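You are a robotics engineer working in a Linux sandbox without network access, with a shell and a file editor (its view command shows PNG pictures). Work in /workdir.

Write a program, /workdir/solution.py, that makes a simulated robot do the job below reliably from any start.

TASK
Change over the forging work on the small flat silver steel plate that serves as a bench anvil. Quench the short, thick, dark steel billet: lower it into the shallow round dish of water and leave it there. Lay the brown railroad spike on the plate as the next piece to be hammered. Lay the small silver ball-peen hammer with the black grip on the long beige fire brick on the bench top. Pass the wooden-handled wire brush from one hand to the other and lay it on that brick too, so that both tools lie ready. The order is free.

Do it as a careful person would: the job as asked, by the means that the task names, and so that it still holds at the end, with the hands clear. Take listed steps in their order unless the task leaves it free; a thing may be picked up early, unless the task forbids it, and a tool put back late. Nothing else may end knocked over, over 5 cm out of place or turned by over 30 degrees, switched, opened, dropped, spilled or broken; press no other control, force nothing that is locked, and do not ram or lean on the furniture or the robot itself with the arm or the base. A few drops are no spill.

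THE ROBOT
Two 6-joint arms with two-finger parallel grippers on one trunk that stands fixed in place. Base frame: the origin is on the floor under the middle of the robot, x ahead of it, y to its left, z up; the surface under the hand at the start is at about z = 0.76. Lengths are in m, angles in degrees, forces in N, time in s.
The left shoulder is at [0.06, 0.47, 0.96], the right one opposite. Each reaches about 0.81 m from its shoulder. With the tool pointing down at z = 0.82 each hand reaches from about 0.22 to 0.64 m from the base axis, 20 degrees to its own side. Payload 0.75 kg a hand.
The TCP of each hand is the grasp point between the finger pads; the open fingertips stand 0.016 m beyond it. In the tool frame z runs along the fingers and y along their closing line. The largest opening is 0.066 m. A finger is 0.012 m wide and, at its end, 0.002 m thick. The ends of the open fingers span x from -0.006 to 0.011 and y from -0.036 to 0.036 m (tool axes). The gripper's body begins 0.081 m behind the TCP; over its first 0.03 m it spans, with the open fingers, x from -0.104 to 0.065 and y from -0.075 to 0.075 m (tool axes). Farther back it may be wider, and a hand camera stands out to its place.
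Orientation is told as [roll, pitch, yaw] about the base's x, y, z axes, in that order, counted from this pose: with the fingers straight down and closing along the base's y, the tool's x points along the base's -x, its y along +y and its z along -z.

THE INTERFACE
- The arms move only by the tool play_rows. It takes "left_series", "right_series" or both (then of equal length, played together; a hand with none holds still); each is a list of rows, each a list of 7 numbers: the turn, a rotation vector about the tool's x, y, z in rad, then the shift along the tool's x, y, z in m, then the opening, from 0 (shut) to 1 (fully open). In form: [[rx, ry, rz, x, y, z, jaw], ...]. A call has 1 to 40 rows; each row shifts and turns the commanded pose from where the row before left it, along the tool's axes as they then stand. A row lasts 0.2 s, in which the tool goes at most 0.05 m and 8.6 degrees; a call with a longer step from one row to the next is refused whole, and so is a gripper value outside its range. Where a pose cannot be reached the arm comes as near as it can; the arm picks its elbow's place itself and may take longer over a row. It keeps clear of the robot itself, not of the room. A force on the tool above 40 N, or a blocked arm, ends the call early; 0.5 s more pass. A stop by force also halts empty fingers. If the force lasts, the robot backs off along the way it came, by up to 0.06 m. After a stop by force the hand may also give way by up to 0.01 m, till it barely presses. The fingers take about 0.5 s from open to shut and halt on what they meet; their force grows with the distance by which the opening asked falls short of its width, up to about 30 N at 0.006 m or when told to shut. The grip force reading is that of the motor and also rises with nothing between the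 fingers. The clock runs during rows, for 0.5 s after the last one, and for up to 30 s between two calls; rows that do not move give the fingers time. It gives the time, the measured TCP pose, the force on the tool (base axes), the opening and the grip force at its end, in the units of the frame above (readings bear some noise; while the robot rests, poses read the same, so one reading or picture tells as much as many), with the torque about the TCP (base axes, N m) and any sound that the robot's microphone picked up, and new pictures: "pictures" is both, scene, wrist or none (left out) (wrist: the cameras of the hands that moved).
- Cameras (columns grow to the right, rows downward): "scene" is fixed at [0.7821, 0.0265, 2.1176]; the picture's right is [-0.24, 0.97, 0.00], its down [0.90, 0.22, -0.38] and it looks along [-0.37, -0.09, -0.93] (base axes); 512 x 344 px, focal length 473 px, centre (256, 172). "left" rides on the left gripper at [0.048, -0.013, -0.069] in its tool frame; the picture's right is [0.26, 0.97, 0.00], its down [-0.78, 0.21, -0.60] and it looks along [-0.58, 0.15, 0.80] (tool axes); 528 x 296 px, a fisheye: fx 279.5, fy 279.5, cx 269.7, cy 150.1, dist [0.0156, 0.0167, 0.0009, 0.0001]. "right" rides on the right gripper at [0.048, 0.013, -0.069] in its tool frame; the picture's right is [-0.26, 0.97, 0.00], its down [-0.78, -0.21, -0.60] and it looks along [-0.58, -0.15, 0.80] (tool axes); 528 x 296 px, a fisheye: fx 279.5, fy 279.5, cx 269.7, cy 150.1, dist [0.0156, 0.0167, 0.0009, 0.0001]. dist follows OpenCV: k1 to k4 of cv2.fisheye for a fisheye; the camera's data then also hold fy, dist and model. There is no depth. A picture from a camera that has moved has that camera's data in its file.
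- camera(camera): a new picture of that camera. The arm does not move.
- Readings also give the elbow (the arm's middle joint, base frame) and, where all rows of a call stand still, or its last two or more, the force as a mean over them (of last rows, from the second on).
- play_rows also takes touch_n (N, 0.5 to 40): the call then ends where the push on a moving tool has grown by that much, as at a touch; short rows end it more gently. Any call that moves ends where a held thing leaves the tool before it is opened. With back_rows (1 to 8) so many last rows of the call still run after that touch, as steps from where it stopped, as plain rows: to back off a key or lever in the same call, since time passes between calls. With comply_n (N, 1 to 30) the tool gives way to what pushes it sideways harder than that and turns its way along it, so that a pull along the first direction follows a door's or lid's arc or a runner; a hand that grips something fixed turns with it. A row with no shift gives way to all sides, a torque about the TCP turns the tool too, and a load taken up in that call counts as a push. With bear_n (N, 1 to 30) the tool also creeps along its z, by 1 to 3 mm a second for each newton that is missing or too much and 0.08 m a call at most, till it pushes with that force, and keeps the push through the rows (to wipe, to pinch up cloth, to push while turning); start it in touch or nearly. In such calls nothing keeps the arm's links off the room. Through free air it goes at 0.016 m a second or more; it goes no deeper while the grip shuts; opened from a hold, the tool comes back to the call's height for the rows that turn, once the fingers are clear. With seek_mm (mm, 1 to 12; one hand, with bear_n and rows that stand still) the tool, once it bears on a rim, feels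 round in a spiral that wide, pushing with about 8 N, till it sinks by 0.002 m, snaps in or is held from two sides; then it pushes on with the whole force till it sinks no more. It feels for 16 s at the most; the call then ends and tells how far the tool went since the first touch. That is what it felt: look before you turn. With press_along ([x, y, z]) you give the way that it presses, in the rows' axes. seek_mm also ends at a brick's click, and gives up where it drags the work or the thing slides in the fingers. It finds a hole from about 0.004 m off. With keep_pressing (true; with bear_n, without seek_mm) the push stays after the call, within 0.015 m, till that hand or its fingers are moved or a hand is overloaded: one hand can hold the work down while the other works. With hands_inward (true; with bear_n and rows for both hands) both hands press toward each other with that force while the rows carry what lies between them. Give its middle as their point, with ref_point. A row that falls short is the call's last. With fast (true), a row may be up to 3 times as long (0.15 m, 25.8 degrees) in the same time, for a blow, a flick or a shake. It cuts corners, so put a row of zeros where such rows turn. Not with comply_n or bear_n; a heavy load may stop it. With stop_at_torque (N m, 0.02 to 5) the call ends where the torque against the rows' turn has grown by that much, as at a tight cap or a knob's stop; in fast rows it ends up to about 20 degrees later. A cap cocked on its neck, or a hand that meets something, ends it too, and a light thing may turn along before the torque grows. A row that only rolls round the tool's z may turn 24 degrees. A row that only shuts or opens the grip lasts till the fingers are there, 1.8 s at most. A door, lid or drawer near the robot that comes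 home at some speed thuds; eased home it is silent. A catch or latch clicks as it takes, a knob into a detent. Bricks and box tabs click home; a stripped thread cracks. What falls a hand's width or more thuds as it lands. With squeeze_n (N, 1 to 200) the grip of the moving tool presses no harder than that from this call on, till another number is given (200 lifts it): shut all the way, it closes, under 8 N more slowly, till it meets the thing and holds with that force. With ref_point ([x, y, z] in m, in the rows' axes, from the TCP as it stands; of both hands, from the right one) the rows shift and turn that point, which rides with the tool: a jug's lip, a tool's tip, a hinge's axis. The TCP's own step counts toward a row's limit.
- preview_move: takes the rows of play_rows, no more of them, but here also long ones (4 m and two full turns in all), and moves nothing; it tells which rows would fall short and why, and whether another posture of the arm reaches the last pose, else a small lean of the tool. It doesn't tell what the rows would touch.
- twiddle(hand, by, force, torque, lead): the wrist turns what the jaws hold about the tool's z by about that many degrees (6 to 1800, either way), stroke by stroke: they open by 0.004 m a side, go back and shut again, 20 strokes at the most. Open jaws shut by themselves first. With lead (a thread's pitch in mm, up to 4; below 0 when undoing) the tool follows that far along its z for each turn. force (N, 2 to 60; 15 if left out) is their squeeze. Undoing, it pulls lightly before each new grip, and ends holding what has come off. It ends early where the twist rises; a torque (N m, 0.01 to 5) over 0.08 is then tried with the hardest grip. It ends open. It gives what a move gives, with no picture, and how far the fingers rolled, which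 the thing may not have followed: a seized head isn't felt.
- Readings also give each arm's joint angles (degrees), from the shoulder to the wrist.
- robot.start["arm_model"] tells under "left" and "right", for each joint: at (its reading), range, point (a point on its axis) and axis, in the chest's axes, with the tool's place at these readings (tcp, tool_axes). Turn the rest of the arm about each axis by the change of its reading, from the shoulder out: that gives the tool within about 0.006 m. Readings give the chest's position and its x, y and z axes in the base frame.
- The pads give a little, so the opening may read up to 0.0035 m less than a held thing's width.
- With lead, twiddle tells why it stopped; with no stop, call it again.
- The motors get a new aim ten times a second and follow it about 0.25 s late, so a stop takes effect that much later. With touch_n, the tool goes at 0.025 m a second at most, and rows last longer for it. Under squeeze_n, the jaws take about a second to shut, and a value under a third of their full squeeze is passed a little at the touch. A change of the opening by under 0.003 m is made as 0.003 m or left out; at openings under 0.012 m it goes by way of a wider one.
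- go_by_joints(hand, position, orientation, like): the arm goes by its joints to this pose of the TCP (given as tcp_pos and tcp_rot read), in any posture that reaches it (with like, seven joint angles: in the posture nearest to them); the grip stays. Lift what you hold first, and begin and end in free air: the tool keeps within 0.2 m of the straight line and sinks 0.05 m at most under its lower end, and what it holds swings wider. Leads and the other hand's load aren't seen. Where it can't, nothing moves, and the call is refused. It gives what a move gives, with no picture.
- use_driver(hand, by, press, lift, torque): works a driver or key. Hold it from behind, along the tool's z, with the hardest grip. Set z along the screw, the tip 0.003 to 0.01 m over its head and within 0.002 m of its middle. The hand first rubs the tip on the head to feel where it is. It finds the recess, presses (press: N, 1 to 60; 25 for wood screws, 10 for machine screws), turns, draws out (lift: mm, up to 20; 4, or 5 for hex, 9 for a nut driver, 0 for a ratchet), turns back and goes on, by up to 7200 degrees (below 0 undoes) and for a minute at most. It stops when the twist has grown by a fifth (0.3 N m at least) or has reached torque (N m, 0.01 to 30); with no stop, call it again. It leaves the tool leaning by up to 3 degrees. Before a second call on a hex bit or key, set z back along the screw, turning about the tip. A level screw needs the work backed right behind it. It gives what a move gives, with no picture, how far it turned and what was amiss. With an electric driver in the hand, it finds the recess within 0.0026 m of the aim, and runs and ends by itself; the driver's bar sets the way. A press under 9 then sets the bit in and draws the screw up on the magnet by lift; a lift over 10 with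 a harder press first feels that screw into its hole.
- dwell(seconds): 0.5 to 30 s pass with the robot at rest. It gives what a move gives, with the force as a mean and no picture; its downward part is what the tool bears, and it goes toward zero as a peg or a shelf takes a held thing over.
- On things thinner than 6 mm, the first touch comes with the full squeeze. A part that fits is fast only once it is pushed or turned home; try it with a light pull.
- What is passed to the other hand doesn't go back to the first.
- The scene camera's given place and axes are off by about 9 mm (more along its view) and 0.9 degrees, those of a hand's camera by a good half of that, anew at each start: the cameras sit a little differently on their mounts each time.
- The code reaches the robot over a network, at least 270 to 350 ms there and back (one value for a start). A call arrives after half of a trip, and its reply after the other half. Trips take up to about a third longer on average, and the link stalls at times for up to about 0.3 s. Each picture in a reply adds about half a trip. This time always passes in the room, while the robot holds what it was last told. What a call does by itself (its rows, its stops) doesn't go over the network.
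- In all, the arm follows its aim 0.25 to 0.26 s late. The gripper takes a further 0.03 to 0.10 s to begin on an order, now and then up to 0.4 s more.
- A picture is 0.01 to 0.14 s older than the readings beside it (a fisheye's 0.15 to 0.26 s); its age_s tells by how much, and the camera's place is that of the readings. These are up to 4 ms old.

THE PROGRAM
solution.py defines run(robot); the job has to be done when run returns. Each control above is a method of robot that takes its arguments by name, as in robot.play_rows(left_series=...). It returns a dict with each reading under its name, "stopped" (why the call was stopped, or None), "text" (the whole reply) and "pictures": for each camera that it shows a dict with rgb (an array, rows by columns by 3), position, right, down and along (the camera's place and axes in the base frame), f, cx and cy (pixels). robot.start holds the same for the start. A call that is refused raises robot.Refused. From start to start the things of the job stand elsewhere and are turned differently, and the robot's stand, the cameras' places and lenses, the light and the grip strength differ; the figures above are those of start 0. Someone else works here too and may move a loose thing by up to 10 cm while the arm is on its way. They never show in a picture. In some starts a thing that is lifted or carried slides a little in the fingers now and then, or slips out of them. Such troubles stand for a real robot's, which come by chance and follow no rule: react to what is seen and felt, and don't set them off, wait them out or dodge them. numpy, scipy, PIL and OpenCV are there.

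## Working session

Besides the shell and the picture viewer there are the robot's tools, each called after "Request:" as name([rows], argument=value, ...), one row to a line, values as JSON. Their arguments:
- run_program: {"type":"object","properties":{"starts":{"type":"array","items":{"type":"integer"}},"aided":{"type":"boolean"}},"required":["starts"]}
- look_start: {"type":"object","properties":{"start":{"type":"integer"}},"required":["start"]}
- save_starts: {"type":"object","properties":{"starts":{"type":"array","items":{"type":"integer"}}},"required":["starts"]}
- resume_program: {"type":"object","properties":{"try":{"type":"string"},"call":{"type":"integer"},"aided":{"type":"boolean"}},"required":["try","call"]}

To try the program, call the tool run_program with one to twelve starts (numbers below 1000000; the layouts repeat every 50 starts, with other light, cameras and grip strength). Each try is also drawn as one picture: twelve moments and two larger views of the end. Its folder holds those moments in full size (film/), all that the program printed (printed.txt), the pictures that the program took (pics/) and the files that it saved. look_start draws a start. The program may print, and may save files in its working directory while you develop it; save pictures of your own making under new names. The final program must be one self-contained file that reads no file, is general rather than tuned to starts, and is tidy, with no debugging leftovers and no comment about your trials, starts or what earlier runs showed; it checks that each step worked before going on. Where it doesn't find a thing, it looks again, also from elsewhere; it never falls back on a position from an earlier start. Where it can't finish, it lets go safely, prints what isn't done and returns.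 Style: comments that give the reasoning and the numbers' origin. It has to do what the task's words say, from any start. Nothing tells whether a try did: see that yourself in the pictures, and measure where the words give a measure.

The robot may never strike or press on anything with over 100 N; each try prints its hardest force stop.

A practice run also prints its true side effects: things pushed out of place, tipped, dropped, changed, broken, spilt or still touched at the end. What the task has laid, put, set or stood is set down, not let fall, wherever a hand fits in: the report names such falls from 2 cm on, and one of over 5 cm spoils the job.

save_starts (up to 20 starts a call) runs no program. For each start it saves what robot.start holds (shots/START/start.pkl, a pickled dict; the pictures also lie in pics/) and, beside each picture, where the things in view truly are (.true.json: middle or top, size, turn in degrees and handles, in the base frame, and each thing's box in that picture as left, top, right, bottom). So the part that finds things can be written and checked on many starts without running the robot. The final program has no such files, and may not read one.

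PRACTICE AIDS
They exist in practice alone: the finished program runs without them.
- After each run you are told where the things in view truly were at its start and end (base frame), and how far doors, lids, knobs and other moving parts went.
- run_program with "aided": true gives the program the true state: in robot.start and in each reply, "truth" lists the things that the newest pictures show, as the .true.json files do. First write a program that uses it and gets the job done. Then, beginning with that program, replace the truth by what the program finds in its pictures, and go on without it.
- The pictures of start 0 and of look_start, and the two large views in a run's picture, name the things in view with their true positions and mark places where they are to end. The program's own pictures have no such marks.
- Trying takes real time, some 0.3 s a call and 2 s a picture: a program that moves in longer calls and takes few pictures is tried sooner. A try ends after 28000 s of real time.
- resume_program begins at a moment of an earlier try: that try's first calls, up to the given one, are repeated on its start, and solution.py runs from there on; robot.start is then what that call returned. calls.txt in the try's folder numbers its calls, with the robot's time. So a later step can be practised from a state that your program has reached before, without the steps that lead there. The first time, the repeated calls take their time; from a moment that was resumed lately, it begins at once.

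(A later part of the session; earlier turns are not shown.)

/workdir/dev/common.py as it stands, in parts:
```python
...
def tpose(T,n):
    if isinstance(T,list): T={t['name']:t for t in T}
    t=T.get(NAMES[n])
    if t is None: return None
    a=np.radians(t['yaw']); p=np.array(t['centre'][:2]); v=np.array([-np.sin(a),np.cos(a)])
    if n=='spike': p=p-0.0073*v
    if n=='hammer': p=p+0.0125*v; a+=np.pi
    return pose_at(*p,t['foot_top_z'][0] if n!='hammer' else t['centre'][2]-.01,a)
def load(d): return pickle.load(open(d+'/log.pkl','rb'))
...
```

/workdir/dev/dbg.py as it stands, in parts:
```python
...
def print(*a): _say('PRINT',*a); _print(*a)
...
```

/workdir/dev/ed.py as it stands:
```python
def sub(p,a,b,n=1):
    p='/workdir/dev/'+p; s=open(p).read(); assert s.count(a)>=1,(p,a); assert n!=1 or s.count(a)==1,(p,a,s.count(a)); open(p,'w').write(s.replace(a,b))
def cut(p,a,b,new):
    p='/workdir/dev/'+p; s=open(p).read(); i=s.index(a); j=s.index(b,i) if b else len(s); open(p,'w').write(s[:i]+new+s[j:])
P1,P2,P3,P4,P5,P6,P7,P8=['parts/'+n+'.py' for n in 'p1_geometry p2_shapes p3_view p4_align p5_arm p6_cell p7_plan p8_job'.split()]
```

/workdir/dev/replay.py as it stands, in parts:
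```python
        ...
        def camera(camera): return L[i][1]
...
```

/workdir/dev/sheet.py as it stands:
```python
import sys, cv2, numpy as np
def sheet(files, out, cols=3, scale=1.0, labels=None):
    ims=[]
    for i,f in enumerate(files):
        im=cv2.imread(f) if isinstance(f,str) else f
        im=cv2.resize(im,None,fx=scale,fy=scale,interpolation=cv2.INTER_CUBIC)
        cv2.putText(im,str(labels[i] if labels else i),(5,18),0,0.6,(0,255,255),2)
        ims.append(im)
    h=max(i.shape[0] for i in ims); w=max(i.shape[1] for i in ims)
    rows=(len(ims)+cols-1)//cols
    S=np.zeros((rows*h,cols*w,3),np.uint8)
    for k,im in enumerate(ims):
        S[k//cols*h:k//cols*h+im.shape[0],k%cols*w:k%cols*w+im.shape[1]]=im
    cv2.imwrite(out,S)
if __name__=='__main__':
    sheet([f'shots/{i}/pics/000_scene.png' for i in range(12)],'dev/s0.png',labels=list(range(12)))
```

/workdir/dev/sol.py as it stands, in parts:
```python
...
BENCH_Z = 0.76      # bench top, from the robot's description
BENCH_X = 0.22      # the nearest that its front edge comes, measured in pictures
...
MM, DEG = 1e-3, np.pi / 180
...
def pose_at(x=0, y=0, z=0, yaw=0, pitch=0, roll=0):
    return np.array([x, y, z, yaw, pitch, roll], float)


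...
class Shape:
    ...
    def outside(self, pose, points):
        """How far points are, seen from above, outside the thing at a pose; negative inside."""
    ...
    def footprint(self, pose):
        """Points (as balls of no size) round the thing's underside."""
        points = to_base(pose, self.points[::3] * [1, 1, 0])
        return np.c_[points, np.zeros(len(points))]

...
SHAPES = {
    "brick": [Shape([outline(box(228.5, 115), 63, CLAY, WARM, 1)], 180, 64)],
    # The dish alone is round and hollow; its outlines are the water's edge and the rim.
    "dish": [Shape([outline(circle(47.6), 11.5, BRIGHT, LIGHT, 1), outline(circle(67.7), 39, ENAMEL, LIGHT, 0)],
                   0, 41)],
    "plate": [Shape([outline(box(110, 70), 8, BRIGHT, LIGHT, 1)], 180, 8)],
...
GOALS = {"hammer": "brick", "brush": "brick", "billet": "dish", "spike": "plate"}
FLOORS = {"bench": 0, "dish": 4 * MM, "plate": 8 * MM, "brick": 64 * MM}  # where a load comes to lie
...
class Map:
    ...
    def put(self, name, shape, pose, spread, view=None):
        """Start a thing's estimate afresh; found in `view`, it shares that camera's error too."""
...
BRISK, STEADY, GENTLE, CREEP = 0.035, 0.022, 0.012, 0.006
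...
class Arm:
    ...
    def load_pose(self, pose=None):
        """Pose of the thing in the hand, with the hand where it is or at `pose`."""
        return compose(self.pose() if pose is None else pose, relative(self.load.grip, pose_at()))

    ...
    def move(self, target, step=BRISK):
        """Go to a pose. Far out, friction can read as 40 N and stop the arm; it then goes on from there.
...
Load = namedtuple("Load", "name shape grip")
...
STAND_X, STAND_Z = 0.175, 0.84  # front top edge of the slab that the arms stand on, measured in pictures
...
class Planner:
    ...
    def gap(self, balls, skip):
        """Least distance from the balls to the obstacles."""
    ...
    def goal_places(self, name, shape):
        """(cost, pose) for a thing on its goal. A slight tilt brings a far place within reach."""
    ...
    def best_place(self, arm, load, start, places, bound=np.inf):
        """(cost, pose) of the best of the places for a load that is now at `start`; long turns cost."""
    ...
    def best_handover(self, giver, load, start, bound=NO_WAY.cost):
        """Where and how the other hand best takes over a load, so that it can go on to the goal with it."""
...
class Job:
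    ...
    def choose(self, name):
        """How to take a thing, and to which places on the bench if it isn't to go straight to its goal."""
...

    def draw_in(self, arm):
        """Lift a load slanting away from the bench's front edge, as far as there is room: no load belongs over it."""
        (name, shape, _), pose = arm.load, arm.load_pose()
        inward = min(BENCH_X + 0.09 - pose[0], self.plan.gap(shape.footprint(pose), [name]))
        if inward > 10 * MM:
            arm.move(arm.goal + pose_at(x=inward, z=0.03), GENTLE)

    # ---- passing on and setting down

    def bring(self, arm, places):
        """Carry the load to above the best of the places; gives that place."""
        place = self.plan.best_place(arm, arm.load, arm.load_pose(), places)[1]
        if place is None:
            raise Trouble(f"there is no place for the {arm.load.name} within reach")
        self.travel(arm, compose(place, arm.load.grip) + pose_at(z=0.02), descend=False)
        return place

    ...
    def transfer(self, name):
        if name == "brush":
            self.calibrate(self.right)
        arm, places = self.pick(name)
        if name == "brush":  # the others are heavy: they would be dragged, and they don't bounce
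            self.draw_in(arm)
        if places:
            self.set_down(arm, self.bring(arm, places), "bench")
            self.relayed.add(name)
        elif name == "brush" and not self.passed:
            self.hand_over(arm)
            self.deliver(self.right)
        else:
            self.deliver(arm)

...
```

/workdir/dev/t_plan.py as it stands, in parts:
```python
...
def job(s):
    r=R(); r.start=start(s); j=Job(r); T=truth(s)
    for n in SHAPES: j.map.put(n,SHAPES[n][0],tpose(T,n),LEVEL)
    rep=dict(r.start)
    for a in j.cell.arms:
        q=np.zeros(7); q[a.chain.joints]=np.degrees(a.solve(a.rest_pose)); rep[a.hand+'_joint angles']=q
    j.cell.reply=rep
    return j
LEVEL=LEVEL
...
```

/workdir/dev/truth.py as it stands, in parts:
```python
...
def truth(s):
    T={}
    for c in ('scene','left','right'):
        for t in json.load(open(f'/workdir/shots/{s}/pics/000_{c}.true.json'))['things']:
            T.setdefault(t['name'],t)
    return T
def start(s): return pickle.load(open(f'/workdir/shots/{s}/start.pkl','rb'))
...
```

```bash
cd /workdir/dev && cat t_plan.py | head -30; cat > t_order.py <<'E'
from t_plan import *
for s in map(int,sys.argv[1:]):
    line=f'{s:2d}'
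    for order in (['hammer','brush','billet','spike'],['hammer','billet','spike','brush']):
        j=job(s); P=j.plan
        if order[1]=='brush':
            b=j.map['brush']; feet=SHAPES['brush'][0].footprint(b)
            gaps={n:round(1000*j.map.shapes[n].outside(j.map[n],feet[:,:3]).min()) for n in ('spike','plate','dish')}
            line+=f' brush {b[0]*1000:.0f},{b[1]*1000:.0f},{np.degrees(b[3]):.0f} minx {feet[:,0].min()*1000:.0f} gaps {list(gaps.values())}'
        line+=' |'
        for n in order:
            sh=SHAPES[n][0]
            for k in range(3):
                try: w,places=j.choose(n)
                except Trouble as e: line+=' NO WAY'; break
                if n!='hammer': line+=f' {n[:3]} {w.cost:.1f}{w.arm.hand[0]}'
                if not places: break
                line+=' RELAY'; j.map.put(n,sh,w.place,LEVEL); j.relayed.add(n)
            p=w.place
            if n=='brush':
                line+=f'(pass z{(w.place[2]-BENCH_Z)*1000:.0f} x{w.place[0]*1000:.0f})'
                h=P.best_handover(w.arm,Load(n,sh,w.grip),j.map[n]); c,p=P.best_place(j.right,Load(n,sh,h.grip),h.place,P.goal_places(n,sh))
            j.map.put(n,sh,pose_at(*p[:2],BENCH_Z+FLOORS[GOALS[n]],p[3]),LEVEL)
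    print(line,flush=True)
E
python3 -c "import common"; (timeout 560 python3 t_order.py $(seq 0 19) > o1.txt 2>&1 &  timeout 560 python3 t_order.py $(seq 20 39) > o2.txt 2>&1; wait); cat o1.txt o2.txt
```

```text
from common import *
class R: pass
def job(s):
    r=R(); r.start=start(s); j=Job(r); T=truth(s)
    for n in SHAPES: j.map.put(n,SHAPES[n][0],tpose(T,n),LEVEL)
    rep=dict(r.start)
    for a in j.cell.arms:
        q=np.zeros(7); q[a.chain.joints]=np.degrees(a.solve(a.rest_pose)); rep[a.hand+'_joint angles']=q
    j.cell.reply=rep
    return j
LEVEL=LEVEL
def f(P): return '['+' '.join(f'{v:.0f}' for v in np.r_[P[:3]*1000,np.degrees(P[3:])])+']'
if __name__=='__main__':
  for s in map(int,sys.argv[1:]) if sys.argv[1:] else range(40):
    j=job(s); line=f'{s:2d}'; t0=time.time()
    for n in GOALS:
        sh=SHAPES[n][0]; places=j.plan.goal_places(n,sh)
        c,a,g,room=j.plan.best_pass(j.left,j.right) if n=='brush' else j.plan.best_pick(n,j.cell.arms,places)
        if c==np.inf: line+=f' | {n} INF'; continue
        line+=f' | {c:4.1f} {a.hand[0]} u{g[0]*1000:.0f} l{np.degrees(g[4]):.0f} r{room*1000:.0f}'
        if n=='brush': a=j.right; x,fc=max(PASS_GRIPS,key=lambda o:abs(o[0]-g[0])); g=grip_pose(sh,x,fc,PASS_LEAN)
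        p=j.plan.best_place(a,Load(n,sh,g),j.map[n],places)[1]; rel=relative(j.map[GOALS[n]],p)
        line+=f' e{np.degrees(a.solve(compose(p,g))[2]):.0f} '+(f'v{rel[1]*1000:.0f} s{np.degrees(wrap(rel[3],np.pi)):.0f}' if GOALS[n]=='brick' else '')+f' t{np.degrees(np.abs(rel[4:]).max()):.0f}'
        j.map.put(n,sh,pose_at(*p[:2],BENCH_Z+FLOORS[GOALS[n]],p[3]),LEVEL)
    print(line,round(time.time()-t0),flush=True)
 0 brush 293,181,96 minx 265 gaps [71, 104, 32] | bru 2.7l(pass z46 x360) bil 2.4r RELAY bil 0.0l spi 0.0r | bil 5.3r RELAY bil 0.2l spi 0.0r bru 2.3l(pass z38 x360)
 1 brush 270,150,-90 minx 254 gaps [24, 100, 129] | bru 2.9l(pass z46 x360) bil 2.7l spi 0.2l | bil 2.7l spi 0.2l bru 2.5l(pass z38 x360)
 2 brush 270,100,-90 minx 254 gaps [35, 100, 75] | bru 2.0l(pass z46 x360) bil 3.0r RELAY bil 0.0l spi 0.0r | bil 12.7r RELAY bil 0.0l spi 0.0r bru 1.6l(pass z38 x360)
 3 brush 270,200,-90 minx 254 gaps [16, 100, 135] | bru 3.2l(pass z46 x360) bil 0.0l spi 0.0l | bil 0.0l spi 0.3l bru 2.8l(pass z38 x360)
 4 brush 310,145,84 minx 285 gaps [65, 106, 216] | bru 2.5l(pass z30 x330) bil 1.4l spi 1.2l | bil 1.4l spi 1.2l bru 1.9l(pass z30 x390)
 5 brush 286,101,-81 minx 255 gaps [59, 65, 185] | bru 10.3l(pass z46 x360) bil 2.8l spi 1.3r | bil 2.8l spi 1.3r bru 9.9l(pass z38 x360)
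 6 brush 270,200,-90 minx 254 gaps [16, 100, 178] | bru 4.8l(pass z46 x360) bil 0.0l spi 0.0l | bil 0.0l spi 0.2l bru 4.0l(pass z38 x360)
 7 brush 330,258,-83 minx 303 gaps [91, 64, 129] | bru 1.7l(pass z46 x360) bil 2.8l spi 0.3l | bil 2.8l spi 0.3l bru 1.3l(pass z38 x360)
 8 brush 270,150,-90 minx 254 gaps [102, 100, 64] | bru 1.5l(pass z46 x360) bil 2.8l spi 1.1r | bil 2.8l spi 1.1r bru 1.2l(pass z38 x360)
 9 brush 287,119,-91 minx 270 gaps [20, 83, 113] | bru 2.4l(pass z46 x360) bil 0.0l spi 0.0l | bil 0.0l spi 5.9l bru 2.0l(pass z38 x360)
10 brush 260,64,-92 minx 241 gaps [47, 110, 226] | bru 3.4l(pass z46 x360) bil 2.8l spi 0.2l | bil 2.8l spi 0.2l bru 3.0l(pass z38 x360)
11 brush 264,117,-91 minx 247 gaps [42, 106, 200] | bru 2.3l(pass z46 x360) bil 0.0l spi 0.0l | bil 0.0l spi 0.0l bru 1.9l(pass z38 x360)
12 brush 316,307,-40 minx 209 gaps [113, 91, 84] | bru 5.1l(pass z46 x360) bil 0.0l spi 0.0l | bil 0.0l spi 0.0l bru 4.7l(pass z38 x360)
13 brush 270,100,-90 minx 254 gaps [36, 100, 149] | bru 1.3l(pass z46 x360) bil 3.0r RELAY bil 0.0l spi 0.0r | bil 13.9r RELAY bil 0.0l spi 0.0r bru 0.9l(pass z38 x360)
14 brush 361,241,57 minx 282 gaps [57, 100, 164] | bru 3.5l(pass z46 x360) bil 3.6l spi 0.2l | bil 3.6l spi 0.2l bru 3.0l(pass z38 x360)
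15 brush 270,50,-90 minx 254 gaps [15, 100, 123] | bru 1.4l(pass z46 x360) bil 2.6r RELAY bil 0.2l spi 0.0r | bil 13.9r RELAY bil 0.2l spi 0.5r bru 1.1l(pass z30 x330)
16 brush 249,102,-89 minx 234 gaps [111, 119, 133] | bru 3.1l(pass z38 x360) bil 2.4r RELAY bil 0.0l spi 0.3r | bil 2.5r RELAY bil 0.0l spi 0.3r bru 3.2l(pass z30 x330)
17 brush 265,183,84 minx 240 gaps [150, 126, 172] | bru 3.6l(pass z46 x360) bil 2.9r RELAY bil 0.0l spi 0.5r | bil 2.9r RELAY bil 0.1l spi 0.5r bru 3.3l(pass z30 x330)
18 brush 283,282,63 minx 215 gaps [86, 174, 131] | bru 3.3l(pass z46 x360) bil 2.8l spi 0.2l | bil 2.8l spi 0.2l bru 3.0l(pass z30 x330)
19 brush 270,100,-90 minx 254 gaps [99, 100, 239] | bru 1.4l(pass z46 x360) bil 2.9r RELAY bil 3.1l spi 1.0r | bil 3.0r RELAY bil 3.4l spi 1.0r bru 1.0l(pass z38 x360)
Traceback (most recent call last):
  File "/workdir/dev/t_order.py", line 1, in <module>
    from t_plan import *
  File "/workdir/dev/t_plan.py", line 1, in <module>
    from common import *
  File "/workdir/dev/common.py", line 7, in <module>
    np.set_printoptions(legacy="1.25",precision=1,suppress=True,linewidth=220)
    ^^
NameError: name 'np' is not defined
```

```bash
cd /workdir/dev && ls; cat build.py; cp -r parts old/parts_v9; cat > edit22.py <<'E'
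from ed import *
cut(P8,'    def draw_in(self, arm):','    # ---- passing on and setting down','''    def draw_in(self, arm):
        """Bring a load in from the bench's front edge, since no load belongs over it.

        An end within 25 mm of the robot's stand might hook under it, so that is pulled out before it rises.
        The light brush, which bounces, is also lifted slanting inward, as far as there is room.
        """
        name, shape, _ = arm.load
        hooked = STAND_X + 25 * MM - shape.footprint(arm.load_pose())[:, 0].min()
        if hooked > 0:
            arm.move(arm.goal + pose_at(x=hooked + 15 * MM, z=12 * MM), GENTLE)
        pose = arm.load_pose()
        inward = min(BENCH_X + 0.09 - pose[0], self.plan.gap(shape.footprint(pose), [name]))
        if name == "brush" and inward > 10 * MM:
            arm.move(arm.goal + pose_at(x=inward, z=0.03), GENTLE)

''')
sub(P8,'''        if name == "brush":  # the others are heavy: they would be dragged, and they don't bounce
            self.draw_in(arm)
''','''        self.draw_in(arm)
''')
E
python3 edit22.py && python3 build.py && python3 lint.py; python3 - <<'E'
from common import *
for s in range(40):
    T=truth(s); print(s,{n:round(1000*SHAPES[n][0].footprint(tpose(T,n))[:,0].min()) for n in ('hammer','spike','brush')},end='; ')
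E
```

```text
a.png
arm1.py
base0.py
build.py
common.py
dbg.py
drop.py
drop2.py
drop3.py
e1.py
e2.py
e3.py
e4.py
e5.py
ed.py
edit1.py
edit10.py
edit11.py
edit12.py
edit13.py
edit14.py
edit15.py
edit16.py
edit17.py
edit18.py
edit19.py
edit2.py
edit20.py
edit21.py
edit3.py
edit4.py
edit5.py
edit6.py
edit7.py
edit8.py
edit9.py
efit.py
errmodel.py
exp_grip.py
exp_rig.py
fall_res.pkl
fallen.pkl
fallen.txt
fing.py
fing2.py
fitbox.py
geo.py
kin.py
landf.pkl
lib0.py
lint.py
mkexp.py
mkfallen.py
mkset.py
noway.pkl
o1.txt
o2.txt
old
ortho.py
p0.txt
p1.txt
pa.txt
parts
pb.txt
plan_v1a.txt
plan_v1b.txt
replay.py
s.png
s0.png
sheet.py
show.py
sol.py
t_a.py
t_c71.py
t_calls.py
t_clear.py
t_cls.py
t_col.py
t_cue.py
t_cue2.py
t_cue3.py
t_cue4.py
t_desc.py
t_dest.py
t_drift.py
t_fall.py
t_fall2.py
t_fric.py
t_held.py
t_inward.py
t_kp.py
t_kp2.py
t_land.py
t_landf.py
t_load.py
t_map.py
t_mem.py
t_moved.py
t_noway.py
t_noway2.py
t_order.py
t_ortho.py
t_plan.py
t_plan2.py
t_plan3.py
t_relay.py
t_rough.py
t_rough2.py
t_rough3.py
t_sat.py
t_shape.py
t_side.py
t_slide.py
t_slide2.py
t_slip.py
t_slips.py
t_stand.py
t_stop.py
t_sweep.py
t_turn.py
t_up.py
t_upright.py
t_width.py
tr.sh
truth.py
w.txt
import glob,sys
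def text(): return ''.join(open(f).read() for f in sorted(glob.glob('/workdir/dev/parts/p*.py')))
if __name__=='__main__':
    open('/workdir/dev/sol.py','w').write(text())
    open('/workdir/solution.py','w').write(text()+''.join(open(f).read() for f in sys.argv[1:]))
unused layer 464
unused layer 467
local unused sweep layer
1629 lines
["# A pose is (x, y, z, yaw, pitch, roll) in m and rad. A thing's x axis runs from its tail to its", "# head, and its origin lies on whatever it rests on. A hand's origin is its TCP, its z axis runs up", "# An outline runs counter-clockwise round a level face. It is looked for in the picture's", 'def run(self):', 'def run(robot):', 'Job(robot).run()']
0 {'hammer': 264, 'spike': 318, 'brush': 265}; 1 {'hammer': 264, 'spike': 309, 'brush': 254}; 2 {'hammer': 264, 'spike': 313, 'brush': 254}; 3 {'hammer': 264, 'spike': 302, 'brush': 254}; 4 {'hammer': 314, 'spike': 376, 'brush': 285}; 5 {'hammer': 264, 'spike': 211, 'brush': 255}; 6 {'hammer': 264, 'spike': 301, 'brush': 254}; 7 {'hammer': 264, 'spike': 272, 'brush': 303}; 8 {'hammer': 264, 'spike': 323, 'brush': 254}; 9 {'hammer': 264, 'spike': 318, 'brush': 270}; 10 {'hammer': 264, 'spike': 318, 'brush': 241}; 11 {'hammer': 264, 'spike': 320, 'brush': 247}; 12 {'hammer': 264, 'spike': 318, 'brush': 209}; 13 {'hammer': 264, 'spike': 318, 'brush': 254}; 14 {'hammer': 264, 'spike': 318, 'brush': 282}; 15 {'hammer': 264, 'spike': 301, 'brush': 254}; 16 {'hammer': 264, 'spike': 236, 'brush': 234}; 17 {'hammer': 264, 'spike': 225, 'brush': 240}; 18 {'hammer': 264, 'spike': 251, 'brush': 215}; 19 {'hammer': 264, 'spike': 238, 'brush': 254}; 20 {'hammer': 264, 'spike': 318, 'brush': 254}; 21 {'hammer': 264, 'spike': 310, 'brush': 254}; 22 {'hammer': 264, 'spike': 318, 'brush': 246}; 23 {'hammer':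 314, 'spike': 368, 'brush': 294}; 24 {'hammer': 264, 'spike': 224, 'brush': 284}; 25 {'hammer': 264, 'spike': 332, 'brush': 235}; 26 {'hammer': 264, 'spike': 223, 'brush': 272}; 27 {'hammer': 314, 'spike': 370, 'brush': 271}; 28 {'hammer': 264, 'spike': 303, 'brush': 297}; 29 {'hammer': 264, 'spike': 265, 'brush': 224}; 30 {'hammer': 264, 'spike': 318, 'brush': 252}; 31 {'hammer': 264, 'spike': 297, 'brush': 243}; 32 {'hammer': 264, 'spike': 259, 'brush': 218}; 33 {'hammer': 264, 'spike': 299, 'brush': 232}; 34 {'hammer': 264, 'spike': 269, 'brush': 225}; 35 {'hammer': 264, 'spike': 252, 'brush': 224}; 36 {'hammer': 264, 'spike': 318, 'brush': 253}; 37 {'hammer': 314, 'spike': 368, 'brush': 276}; 38 {'hammer': 264, 'spike': 320, 'brush': 231}; 39 {'hammer': 264, 'spike': 278, 'brush': 298}; 
```

```bash
cd /workdir/dev && cat > mkres.py <<'E'
import pickle,sys
S=pickle.load(open('../runs/'+sys.argv[1]+'/log.pkl','rb'))[0][1]
keep={k:S[k] for k in ('arm_model','chest position')}
open('res.py','w').write(f'''

_run0=run
class _Resumed:
    def __init__(s,robot):
        s.r=robot; s.Refused=robot.Refused; st={{**{keep!r},**{{k:v for k,v in robot.start.items() if k not in ('arm_model',)}}}}; pics={{}}
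        for c in ('left','right','scene'):
            r=robot.camera(camera=c); pics.update(r['pictures']); st.update(r)
        st['pictures']=pics; s.start=st
    def __getattr__(s,n): return getattr(s.r,n)
_init=Job.__init__
def _init2(self,robot):
    _init(self,robot); self.laid=set({sys.argv[2].split(',')!r}); self.cell.fallen={{'brush'}}
Job.__init__=_init2
def run(robot): _run0(_Resumed(robot))
''')
E
python3 mkres.py 029_start203 hammer && python3 build.py dbg.py res.py
```

```text
(no output)
```

Request:
resume_program(try="028_start203", call=54, aided=true)

```text
start 203: the program ran to its end; ended at 403 s after 124 calls; force stops 0; side effects: none; picture: runs/032_start203/film.png
truly, at the start (base frame, m): steel billet middle [0.42, 0.07, 0.779], turned -90.0 degrees; flux dish middle [0.485, 0.315, 0.781], turned -179.0 degrees; railroad spike middle [0.321, 0.059, 0.768], turned 91.0 degrees; steel plate middle [0.42, 0.07, 0.764], turned -90.0 degrees; ball-peen hammer middle [0.31, -0.244, 0.77], turned -90.0 degrees; large fire brick middle [0.52, -0.283, 0.792], turned -66.0 degrees; wire brush middle [0.27, 0.2, 0.78], turned -90.0 degrees; right bench drawer middle [0.378, -0.27, 0.644], slid to 0.0 (shut 0.0, open 0.33); pipe wrench middle [0.728, 0.215, 0.773], turned -90.0 degrees; steel lid middle [0.305, 0.725, 1.113], turned -90.0 degrees; oil quench can middle [0.305, 0.725, 0.93], turned -80.0 degrees
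truly, at the end (base frame, m): flux dish middle [0.489, 0.309, 0.781], turned -180.0 degrees; railroad spike middle [0.414, 0.056, 0.776], turned 90.0 degrees; steel plate middle [0.42, 0.07, 0.764], turned -90.0 degrees; ball-peen hammer middle [0.505, -0.322, 0.833], turned -67.0 degrees; large fire brick middle [0.52, -0.283, 0.792], turned -66.0 degrees; wire brush middle [0.565, -0.312, 0.838], turned 107.0 degrees
truly, parts that move: right bench drawer slides from 0 (shut) to 330 (open) mm: 0 at the start, 0 to 0 on the way, 0 at the end; wrench jaw slides from -12 (shut) to 30 (open) mm: -0 at the start, -0 to -0 on the way, -0 at the end; wrench nut turns from -1080 (shut) to 2700 (open) degrees: -0 at the start, -0 to -0 on the way, -0 at the end; left bench drawer slides from 0 (shut) to 330 (open) mm: 0 at the start, 0 to 0 on the way, 0 at the end; grinding wheel turns from 0 (shut) to 360 (open) degrees: 0 at the start, 0 to 0 on the way, 0 at the end; box jaw tongs rein turns from -7 (shut) to 28 (open) degrees: -0.1 at the start, -0.1 to -0.1 on the way, -0.1 at the end
```

```bash
cd /workdir/dev && grep -v "best_pick\|best_pass\|> survey" ../runs/032_start203/trace.txt | cut -c1-190 | head -60
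```

```text
  1 t0   search brick (scene) True shape0 [518 -274 760 -65 -0 0] last 0.78
  1 t0   search dish (scene) True shape0 [484 320 760 0 -0 0] last 0.70
  1 t0   search plate (scene) True shape0 [418 76 760 90 -0 0] last 0.70
  1 t0   search hammer (scene) True shape0 [515 -309 824 115 0 0] last 0.26
  1 t0   search brush (scene) True shape3 [256 228 760 -63 0 0] last 0.07
  1 t0   search spike (scene) False last 0.11
  1 t0   search billet (scene) True shape0 [420 74 768 -90 0 0] last 0.21
  1 t0 > look_for brush [245 252 760 -62 0 0]
  9 t0   search brush (left) True shape3 [251 224 760 -60 0 0] last 0.31
  9 t0 > transfer brush
 16 t0   choose brush -> (Way(6.5,left,[85 0 25 0 -26 0],[360 -67 798 90 -0 0]),None)
 23 t0   still brush (left) False found 0.17 rival 0.22 share 0.46 [254 222 760 -61 -0 0] [240 239 760 -56 -0 0]
 27 t0   search spike (scene) False last 0.11
 27 t0 > look_for brush [247 237 760 -61 -0 0]
 29 t0   search brush (left) True shape3 [255 219 760 -60 0 0] last 0.31
 29 t0   choose brush -> (Way(6.6,left,[85 0 25 0 -26 0],[360 -67 798 90 -0 0]),None)
 34 t212 > grasp left brush [85 0 25 0 -26 0]
 37 t219     held left brush [255 222 760 -61 0 0] true [0.283, 0.23, 0.784] -61.0 89 [0.751, 0.816] w 0.0347
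 38 t220     held left brush [292 220 769 -61 0 -0] true [0.295, 0.236, 0.803] -61.0 89 [0.774, 0.833] w 0.0347
 38 t220 > hand_over left
 39 t224     held left brush [304 225 788 -61 -1 -0] true [0.296, 0.238, 0.873] -61.0 89 [0.845, 0.9] w 0.0347
 40 t225     held left brush [305 227 857 -61 -2 -1] true [0.299, 0.234, 0.89] -61.0 90 [0.857, 0.923] w 0.0347
 41 t233     held left brush [309 222 875 -61 0 0] true [0.362, -0.092, 0.894] 89.0 89 [0.863, 0.925] w 0.0347
 42 t236     held left brush [362 -68 878 90 -0 -0] true [0.365, -0.096, 0.843] 89.0 87 [0.815, 0.871] w 0.0347
 43 t237     held left brush [366 -71 826 90 -2 -2] true [0.36, -0.092, 0.81] 89.0 89 [0.779, 0.841] w 0.0347
 44 t239     held left brush [360 -66 794 90 0 0] true [0.359, -0.092, 0.809] 89.0 89 [0.778, 0.841] w 0.0347
 45 t240     held left brush [358 -66 794 90 0 0] true [0.36, -0.092, 0.809] 89.0 89 [0.778, 0.841] w 0.0347
 46 t249     held left brush [359 -66 793 90 0 0] true [0.359, -0.092, 0.809] 89.0 89 [0.777, 0.841] w 0.0347
 47 t250     held left brush [359 -67 794 90 0 0] true [0.359, -0.092, 0.809] 89.0 89 [0.777, 0.841] w 0.0347
 48 t253     held left brush [359 -67 794 90 0 0] true [0.359, -0.093, 0.809] 89.0 89 [0.777, 0.841] w 0.0347
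 49 t255     held left brush [359 -67 794 90 0 0] true [0.359, -0.093, 0.809] 89.0 89 [0.777, 0.841] w 0.0347
 50 t257     held left brush [359 -67 794 90 0 0] true [0.359, -0.093, 0.809] 89.0 89 [0.777, 0.841] w 0.0347
 51 t258     held left brush [359 -67 794 90 0 -0] true [0.359, -0.093, 0.809] 89.0 89 [0.777, 0.841] w 0.0347
 52 t260     held left brush [359 -67 794 90 0 -0] true [0.358, -0.093, 0.809] 89.0 89 [0.777, 0.841] w 0.0347
 53 t262     held right brush [357 -67 793 90 0 0] true [0.358, -0.093, 0.808] 89.0 89 [0.776, 0.84] w 0.0352
 54 t265     held right brush [357 -67 793 90 0 0] true [0.357, -0.094, 0.807] 89.0 89 [0.776, 0.839] w 0.0352
 55 t274     held right brush [356 -68 791 90 0 0] true [0.357, -0.095, 0.806] 89.0 89 [0.775, 0.837] w 0.0352
 56 t275     held right brush [356 -69 790 90 0 1] true [0.357, -0.095, 0.806] 89.0 89 [0.775, 0.837] w 0.0352
 56 t275 > deliver right
 57 t278     held right brush [356 -69 790 90 0 1] true [0.355, -0.097, 0.866] 89.0 91 [0.839, 0.893] w 0.0352
 58 t280     held right brush [353 -72 849 90 -2 2] true [0.36, -0.095, 0.89] 89.0 89 [0.859, 0.921] w 0.0352
 59 t285     held right brush [359 -69 874 90 -0 0] true [0.564, -0.31, 0.907] 106.0 87 [0.872, 0.943] w 0.0352
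 60 t0     held right brush [558 -284 893 107 2 -2] true [0.564, -0.31, 0.907] 106.0 87 [0.872, 0.943] w 0.0352
 61 t0     held right brush [558 -284 893 107 2 -2] true [0.564, -0.31, 0.907] 106.0 87 [0.872, 0.943] w 0.0352
 61 t0 > set_down right [556 -287 824 108 0 0] brick
 62 t288     held right brush [557 -283 893 107 1 -2] true [0.566, -0.31, 0.878] 107.0 87 [0.843, 0.914] w 0.0352
 63 t290     held right brush [558 -283 864 107 1 -2] true [0.562, -0.314, 0.856] 106.0 89 [0.824, 0.889] w 0.0352
 64 t291     held right brush [555 -288 841 107 0 0] true [0.563, -0.313, 0.857] 106.0 89 [0.825, 0.889] w 0.0352
 65 t293     held right brush [556 -286 842 108 -0 0] true [0.567, -0.312, 0.839] 106.0 88 [0.814, 0.864] w 0.0352
 66 t295     held right brush [559 -286 821 107 -0 -1] true [0.567, -0.312, 0.838] 106.0 87 [0.82, 0.857] w 0.0352
 67 t297     held right brush [559 -285 818 107 -0 -1] true [0.567, -0.311, 0.839] 107.0 87 [0.823, 0.855] w 0.0352
 67 t297   land 0.849 -> -0.00634
 73 t0   still brush (scene) False found 0.46 rival 0.58 share 1.00 [559 -285 824 107 0 0] [563 -311 824 107 -0 0]
 73 t0   search spike (scene) True shape0 [330 64 760 90 0 0] last 0.14
 73 t0   search brush (scene) True shape3 [563 -310 824 107 0 0] last 0.58
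 73 t0 > transfer billet
 73 t0   choose billet -> (Way(0.2,left,[0 0 22 0 20 0],[483 319 764 -60 -0 0]),None)
 79 t0 > grasp left billet [0 0 22 0 20 0]
 81 t329 > deliver left
 82 t332     held left billet [418 74 768 -90 0 -0] true [0.41, 0.081, 0.801] -90.0 3 [0.788, 0.814] w 0.0277
```

View /workdir/runs/032_start203/film.png

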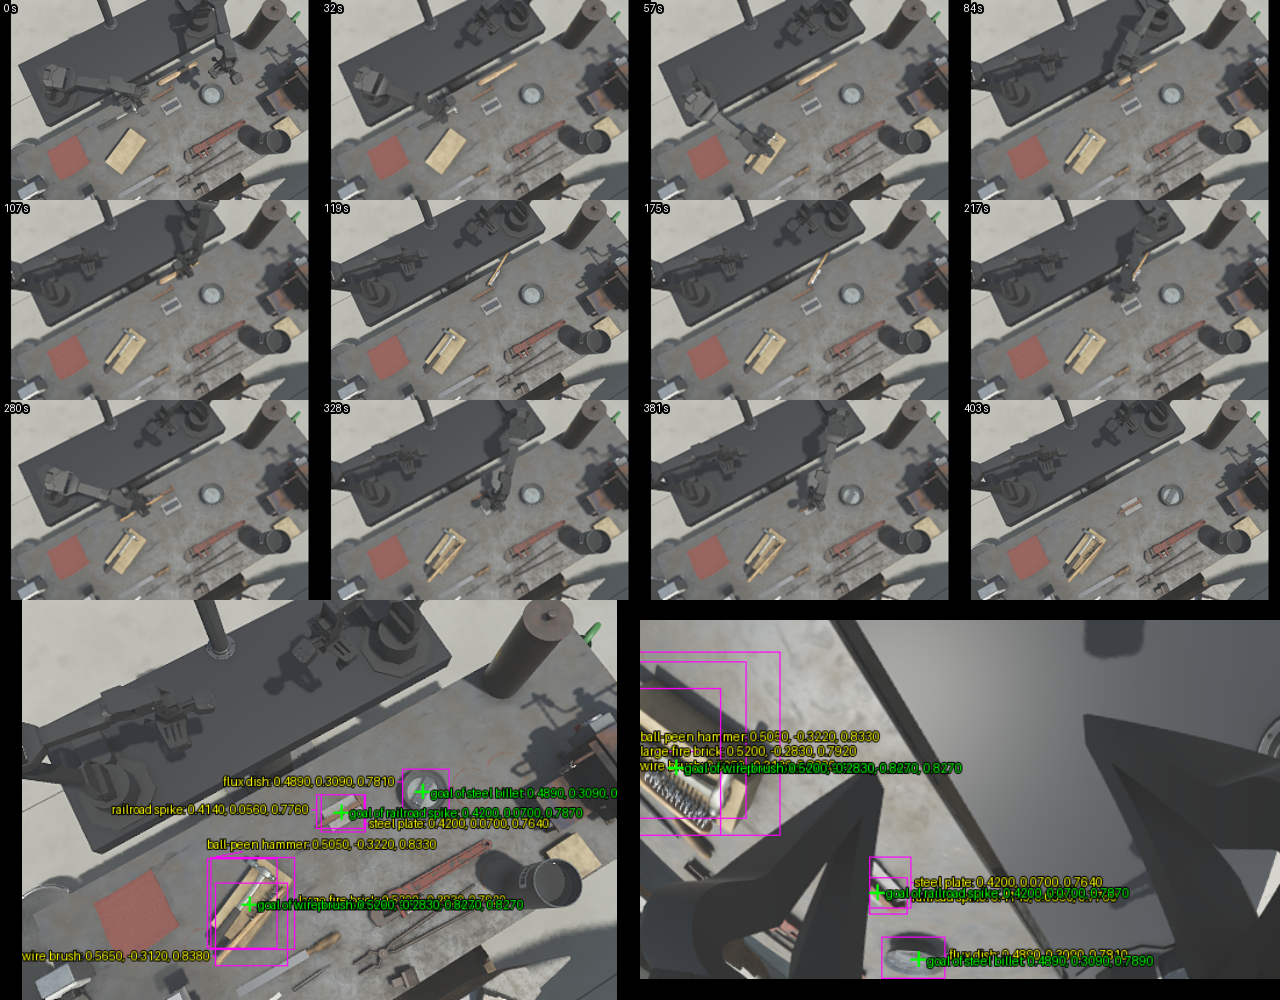

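```bash
cd /workdir/dev && cat t_slips.py; for r in 012_start4 016_start19 016_start31 016_start62 019_start60 020_start12 020_start30 020_start31 027_start137; do echo "== $r"; grep -h -B4 -A7 "slipped" ../runs/$r/trace.txt | grep "held\|grasp\|slipped\|search brush\|search spike\|search billet" | cut -c1-160 | head -6; done
```

```text
from replay import *
import re,os
for d in sorted(glob.glob('../runs/0*')):
    if not os.path.exists(d+'/trace.txt'): continue
    tr=open(d+'/trace.txt').read().split('\n')
    for k,l in enumerate(tr):
        m=re.match(r'\s*(\d+) t\d+ PRINT.*the (\w+) (has )?slipped.*(left|right)',l)
        if m and not any('FORCED' in x for x in tr[max(0,k-5):k]):
            i=int(m[1]); L=load(d); nm=NAMES[m[2]]; h=m[4]
            def T(rng):
                for j in rng:
                    t=[t for t in L[j][1].get('truth') or [] if t['name']==nm]
                    if t: return j,np.round(np.array(t[0]['centre'])*1000),t[0]['yaw'],t[0]['tilt']
            g=max(int(x.split()[0]) for x in tr[:k] if '> grasp' in x)
            j0=max(j for j in range(g,i) if L[j][0]=='play_rows' and h+'_series' in L[j][1]['args'] and L[j-1][1].get(h+'_grip_width',1)>L[j][1][h+'_grip_width']+.005)
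            p0=np.array(L[j0][1][h+'_tcp_pos']); p1=np.array(L[i][1][h+'_tcp_pos'])
            print(d[8:],m[2],h,'hand moved',np.round((p1-p0)*1000),'before',T(range(g,0,-1)),'after',T(range(i+1,len(L))),(L[i][1]['stopped'] or '')[:20],len(L[i][1]['args'][h+'_series']))
== 012_start4
 72 t142     held left brush [371 79 760 90 -0 0] true [0.366, 0.081, 0.799] 90.0 2 [0.777, 0.821] w 0.0294
 73 t144     held left brush [365 85 778 90 2 2] true [0.368, 0.076, 0.819] 89.0 1 [0.797, 0.841] w 0.0294
 74 t147 STOP stopped in row 9 (left hand): the held thing left the tool; the commanded pose is now the measured one
 74 t147     held left brush [369 80 798 90 0 0] true [0.41, -0.031, 0.783] 90.0 13 [0.733, 0.833] w 0.0294
 74 t147 PRINT Trouble: the brush has slipped out of the left hand.
 78 t0   search brush (scene) True shape0 [400 -56 760 95 0 0] last 0.29
== 016_start19
 57 t122 > grasp left brush [5 0 37 0 35 0]
 60 t128 STOP stopped in row 5 (left hand): the held thing left the tool; the commanded pose is now the measured one
 60 t128     held left brush [270 97 760 -89 -0 -0] true [0.269, 0.097, 0.78] -90.0 0 [0.76, 0.8] w 0.0275
 60 t128 PRINT Trouble: the brush has slipped out of the left hand.
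 64 t0   search brush (scene) True shape0 [266 96 760 -88 0 0] last 0.15
 70 t0 > grasp left brush [5 0 37 0 35 0]
== 016_start31
 43 t0 > grasp left brush [100 0 37 180 35 0]
 49 t107 STOP stopped in row 6 (left hand): the held thing left the tool; the commanded pose is now the measured one
 49 t107     held left brush [256 53 760 89 -0 0] true [0.253, 0.064, 0.78] 90.0 0 [0.76, 0.8] w 0.0293
 49 t107 PRINT Trouble: the brush has slipped out of the left hand.
 53 t0   search brush (scene) True shape0 [254 64 760 90 0 0] last 0.16
 59 t0 > grasp left brush [100 0 37 180 35 0]
== 016_start62
 46 t0 > grasp left brush [5 0 37 0 35 0]
 50 t109 STOP stopped in row 7 (left hand): the held thing left the tool; the commanded pose is now the measured one
 50 t109     held left brush [315 306 760 -40 -0 -0] true [0.312, 0.328, 0.774] -42.0 83 [0.757, 0.792] w 0.0293
 50 t109 PRINT Trouble: the brush has slipped out of the left hand.
 54 t0   search brush (scene) True shape0 [324 338 760 -40 0 0] last 0.13
== 019_start60
== 020_start12
 63 t136     held left brush [314 307 760 -40 -0 -0] true [0.309, 0.311, 0.826] -40.0 2 [0.801, 0.851] w 0.0291
 64 t138 STOP stopped in row 4 (left hand): the held thing left the tool; the commanded pose is now the measured one
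 64 t138     held left brush [307 312 806 -40 -2 -0] true [0.322, 0.275, 0.774] -28.0 83 [0.757, 0.792] w 0.0291
 64 t138 PRINT Trouble: the brush has slipped out of the left hand.
 68 t0   search brush (scene) True shape2 [324 280 760 -28 0 0] last 0.15
== 020_start30
 44 t0 > grasp left brush [80 0 34 0 -26 0]
 48 t119 STOP stopped in row 6 (left hand): the held thing left the tool; the commanded pose is now the measured one
 48 t119     held left brush [268 155 760 89 -0 0] true [0.257, 0.163, 0.78] 88.0 0 [0.76, 0.8] w 0.0289
 48 t119 PRINT Trouble: the brush has slipped out of the left hand.
 52 t0   search brush (scene) True shape0 [254 170 760 87 0 0] last 0.23
 58 t0 > grasp left brush [80 0 34 0 -26 0]
== 020_start31
 43 t0 > grasp left brush [80 0 34 0 -26 0]
 49 t115 STOP stopped in row 9 (left hand): the held thing left the tool; the commanded pose is now the measured one
 49 t115     held left brush [256 54 760 89 -0 0] true [0.288, 0.077, 0.778] 82.0 178 [0.755, 0.801] w 0.0293
 49 t115 PRINT Trouble: the brush has slipped out of the left hand.
 53 t0   search brush (scene) True shape0 [295 69 760 83 0 0] last 0.12
== 027_start137
 48 t106     held left brush [314 72 760 77 -0 0] true [0.306, 0.076, 0.793] 78.0 2 [0.77, 0.816] w 0.0293
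 49 t107     held left brush [306 80 772 77 1 2] true [0.312, 0.069, 0.816] 78.0 1 [0.795, 0.838] w 0.0293
 50 t110 STOP stopped in row 9 (left hand): the held thing left the tool; the commanded pose is now the measured one
 50 t110     held left brush [313 71 796 77 -0 -0] true [0.296, -0.009, 0.774] 63.0 83 [0.757, 0.792] w 0.0293
 50 t110 PRINT Trouble: the brush has slipped out of the left hand.
 55 t0   search brush (scene) True shape2 [295 -9 760 62 0 0] last -0.01
```

```bash
cd /workdir/dev && python3 build.py && python3 lint.py | head -4; tail -5 /workdir/solution.py; cp /workdir/solution.py old/solution_v10.py
```

```text
unused layer 464
unused layer 467
local unused sweep layer
1629 lines
                print(f"Not done: the {name} isn't seen to lie on the {GOALS[name]}.")


def run(robot):
    Job(robot).run()
```

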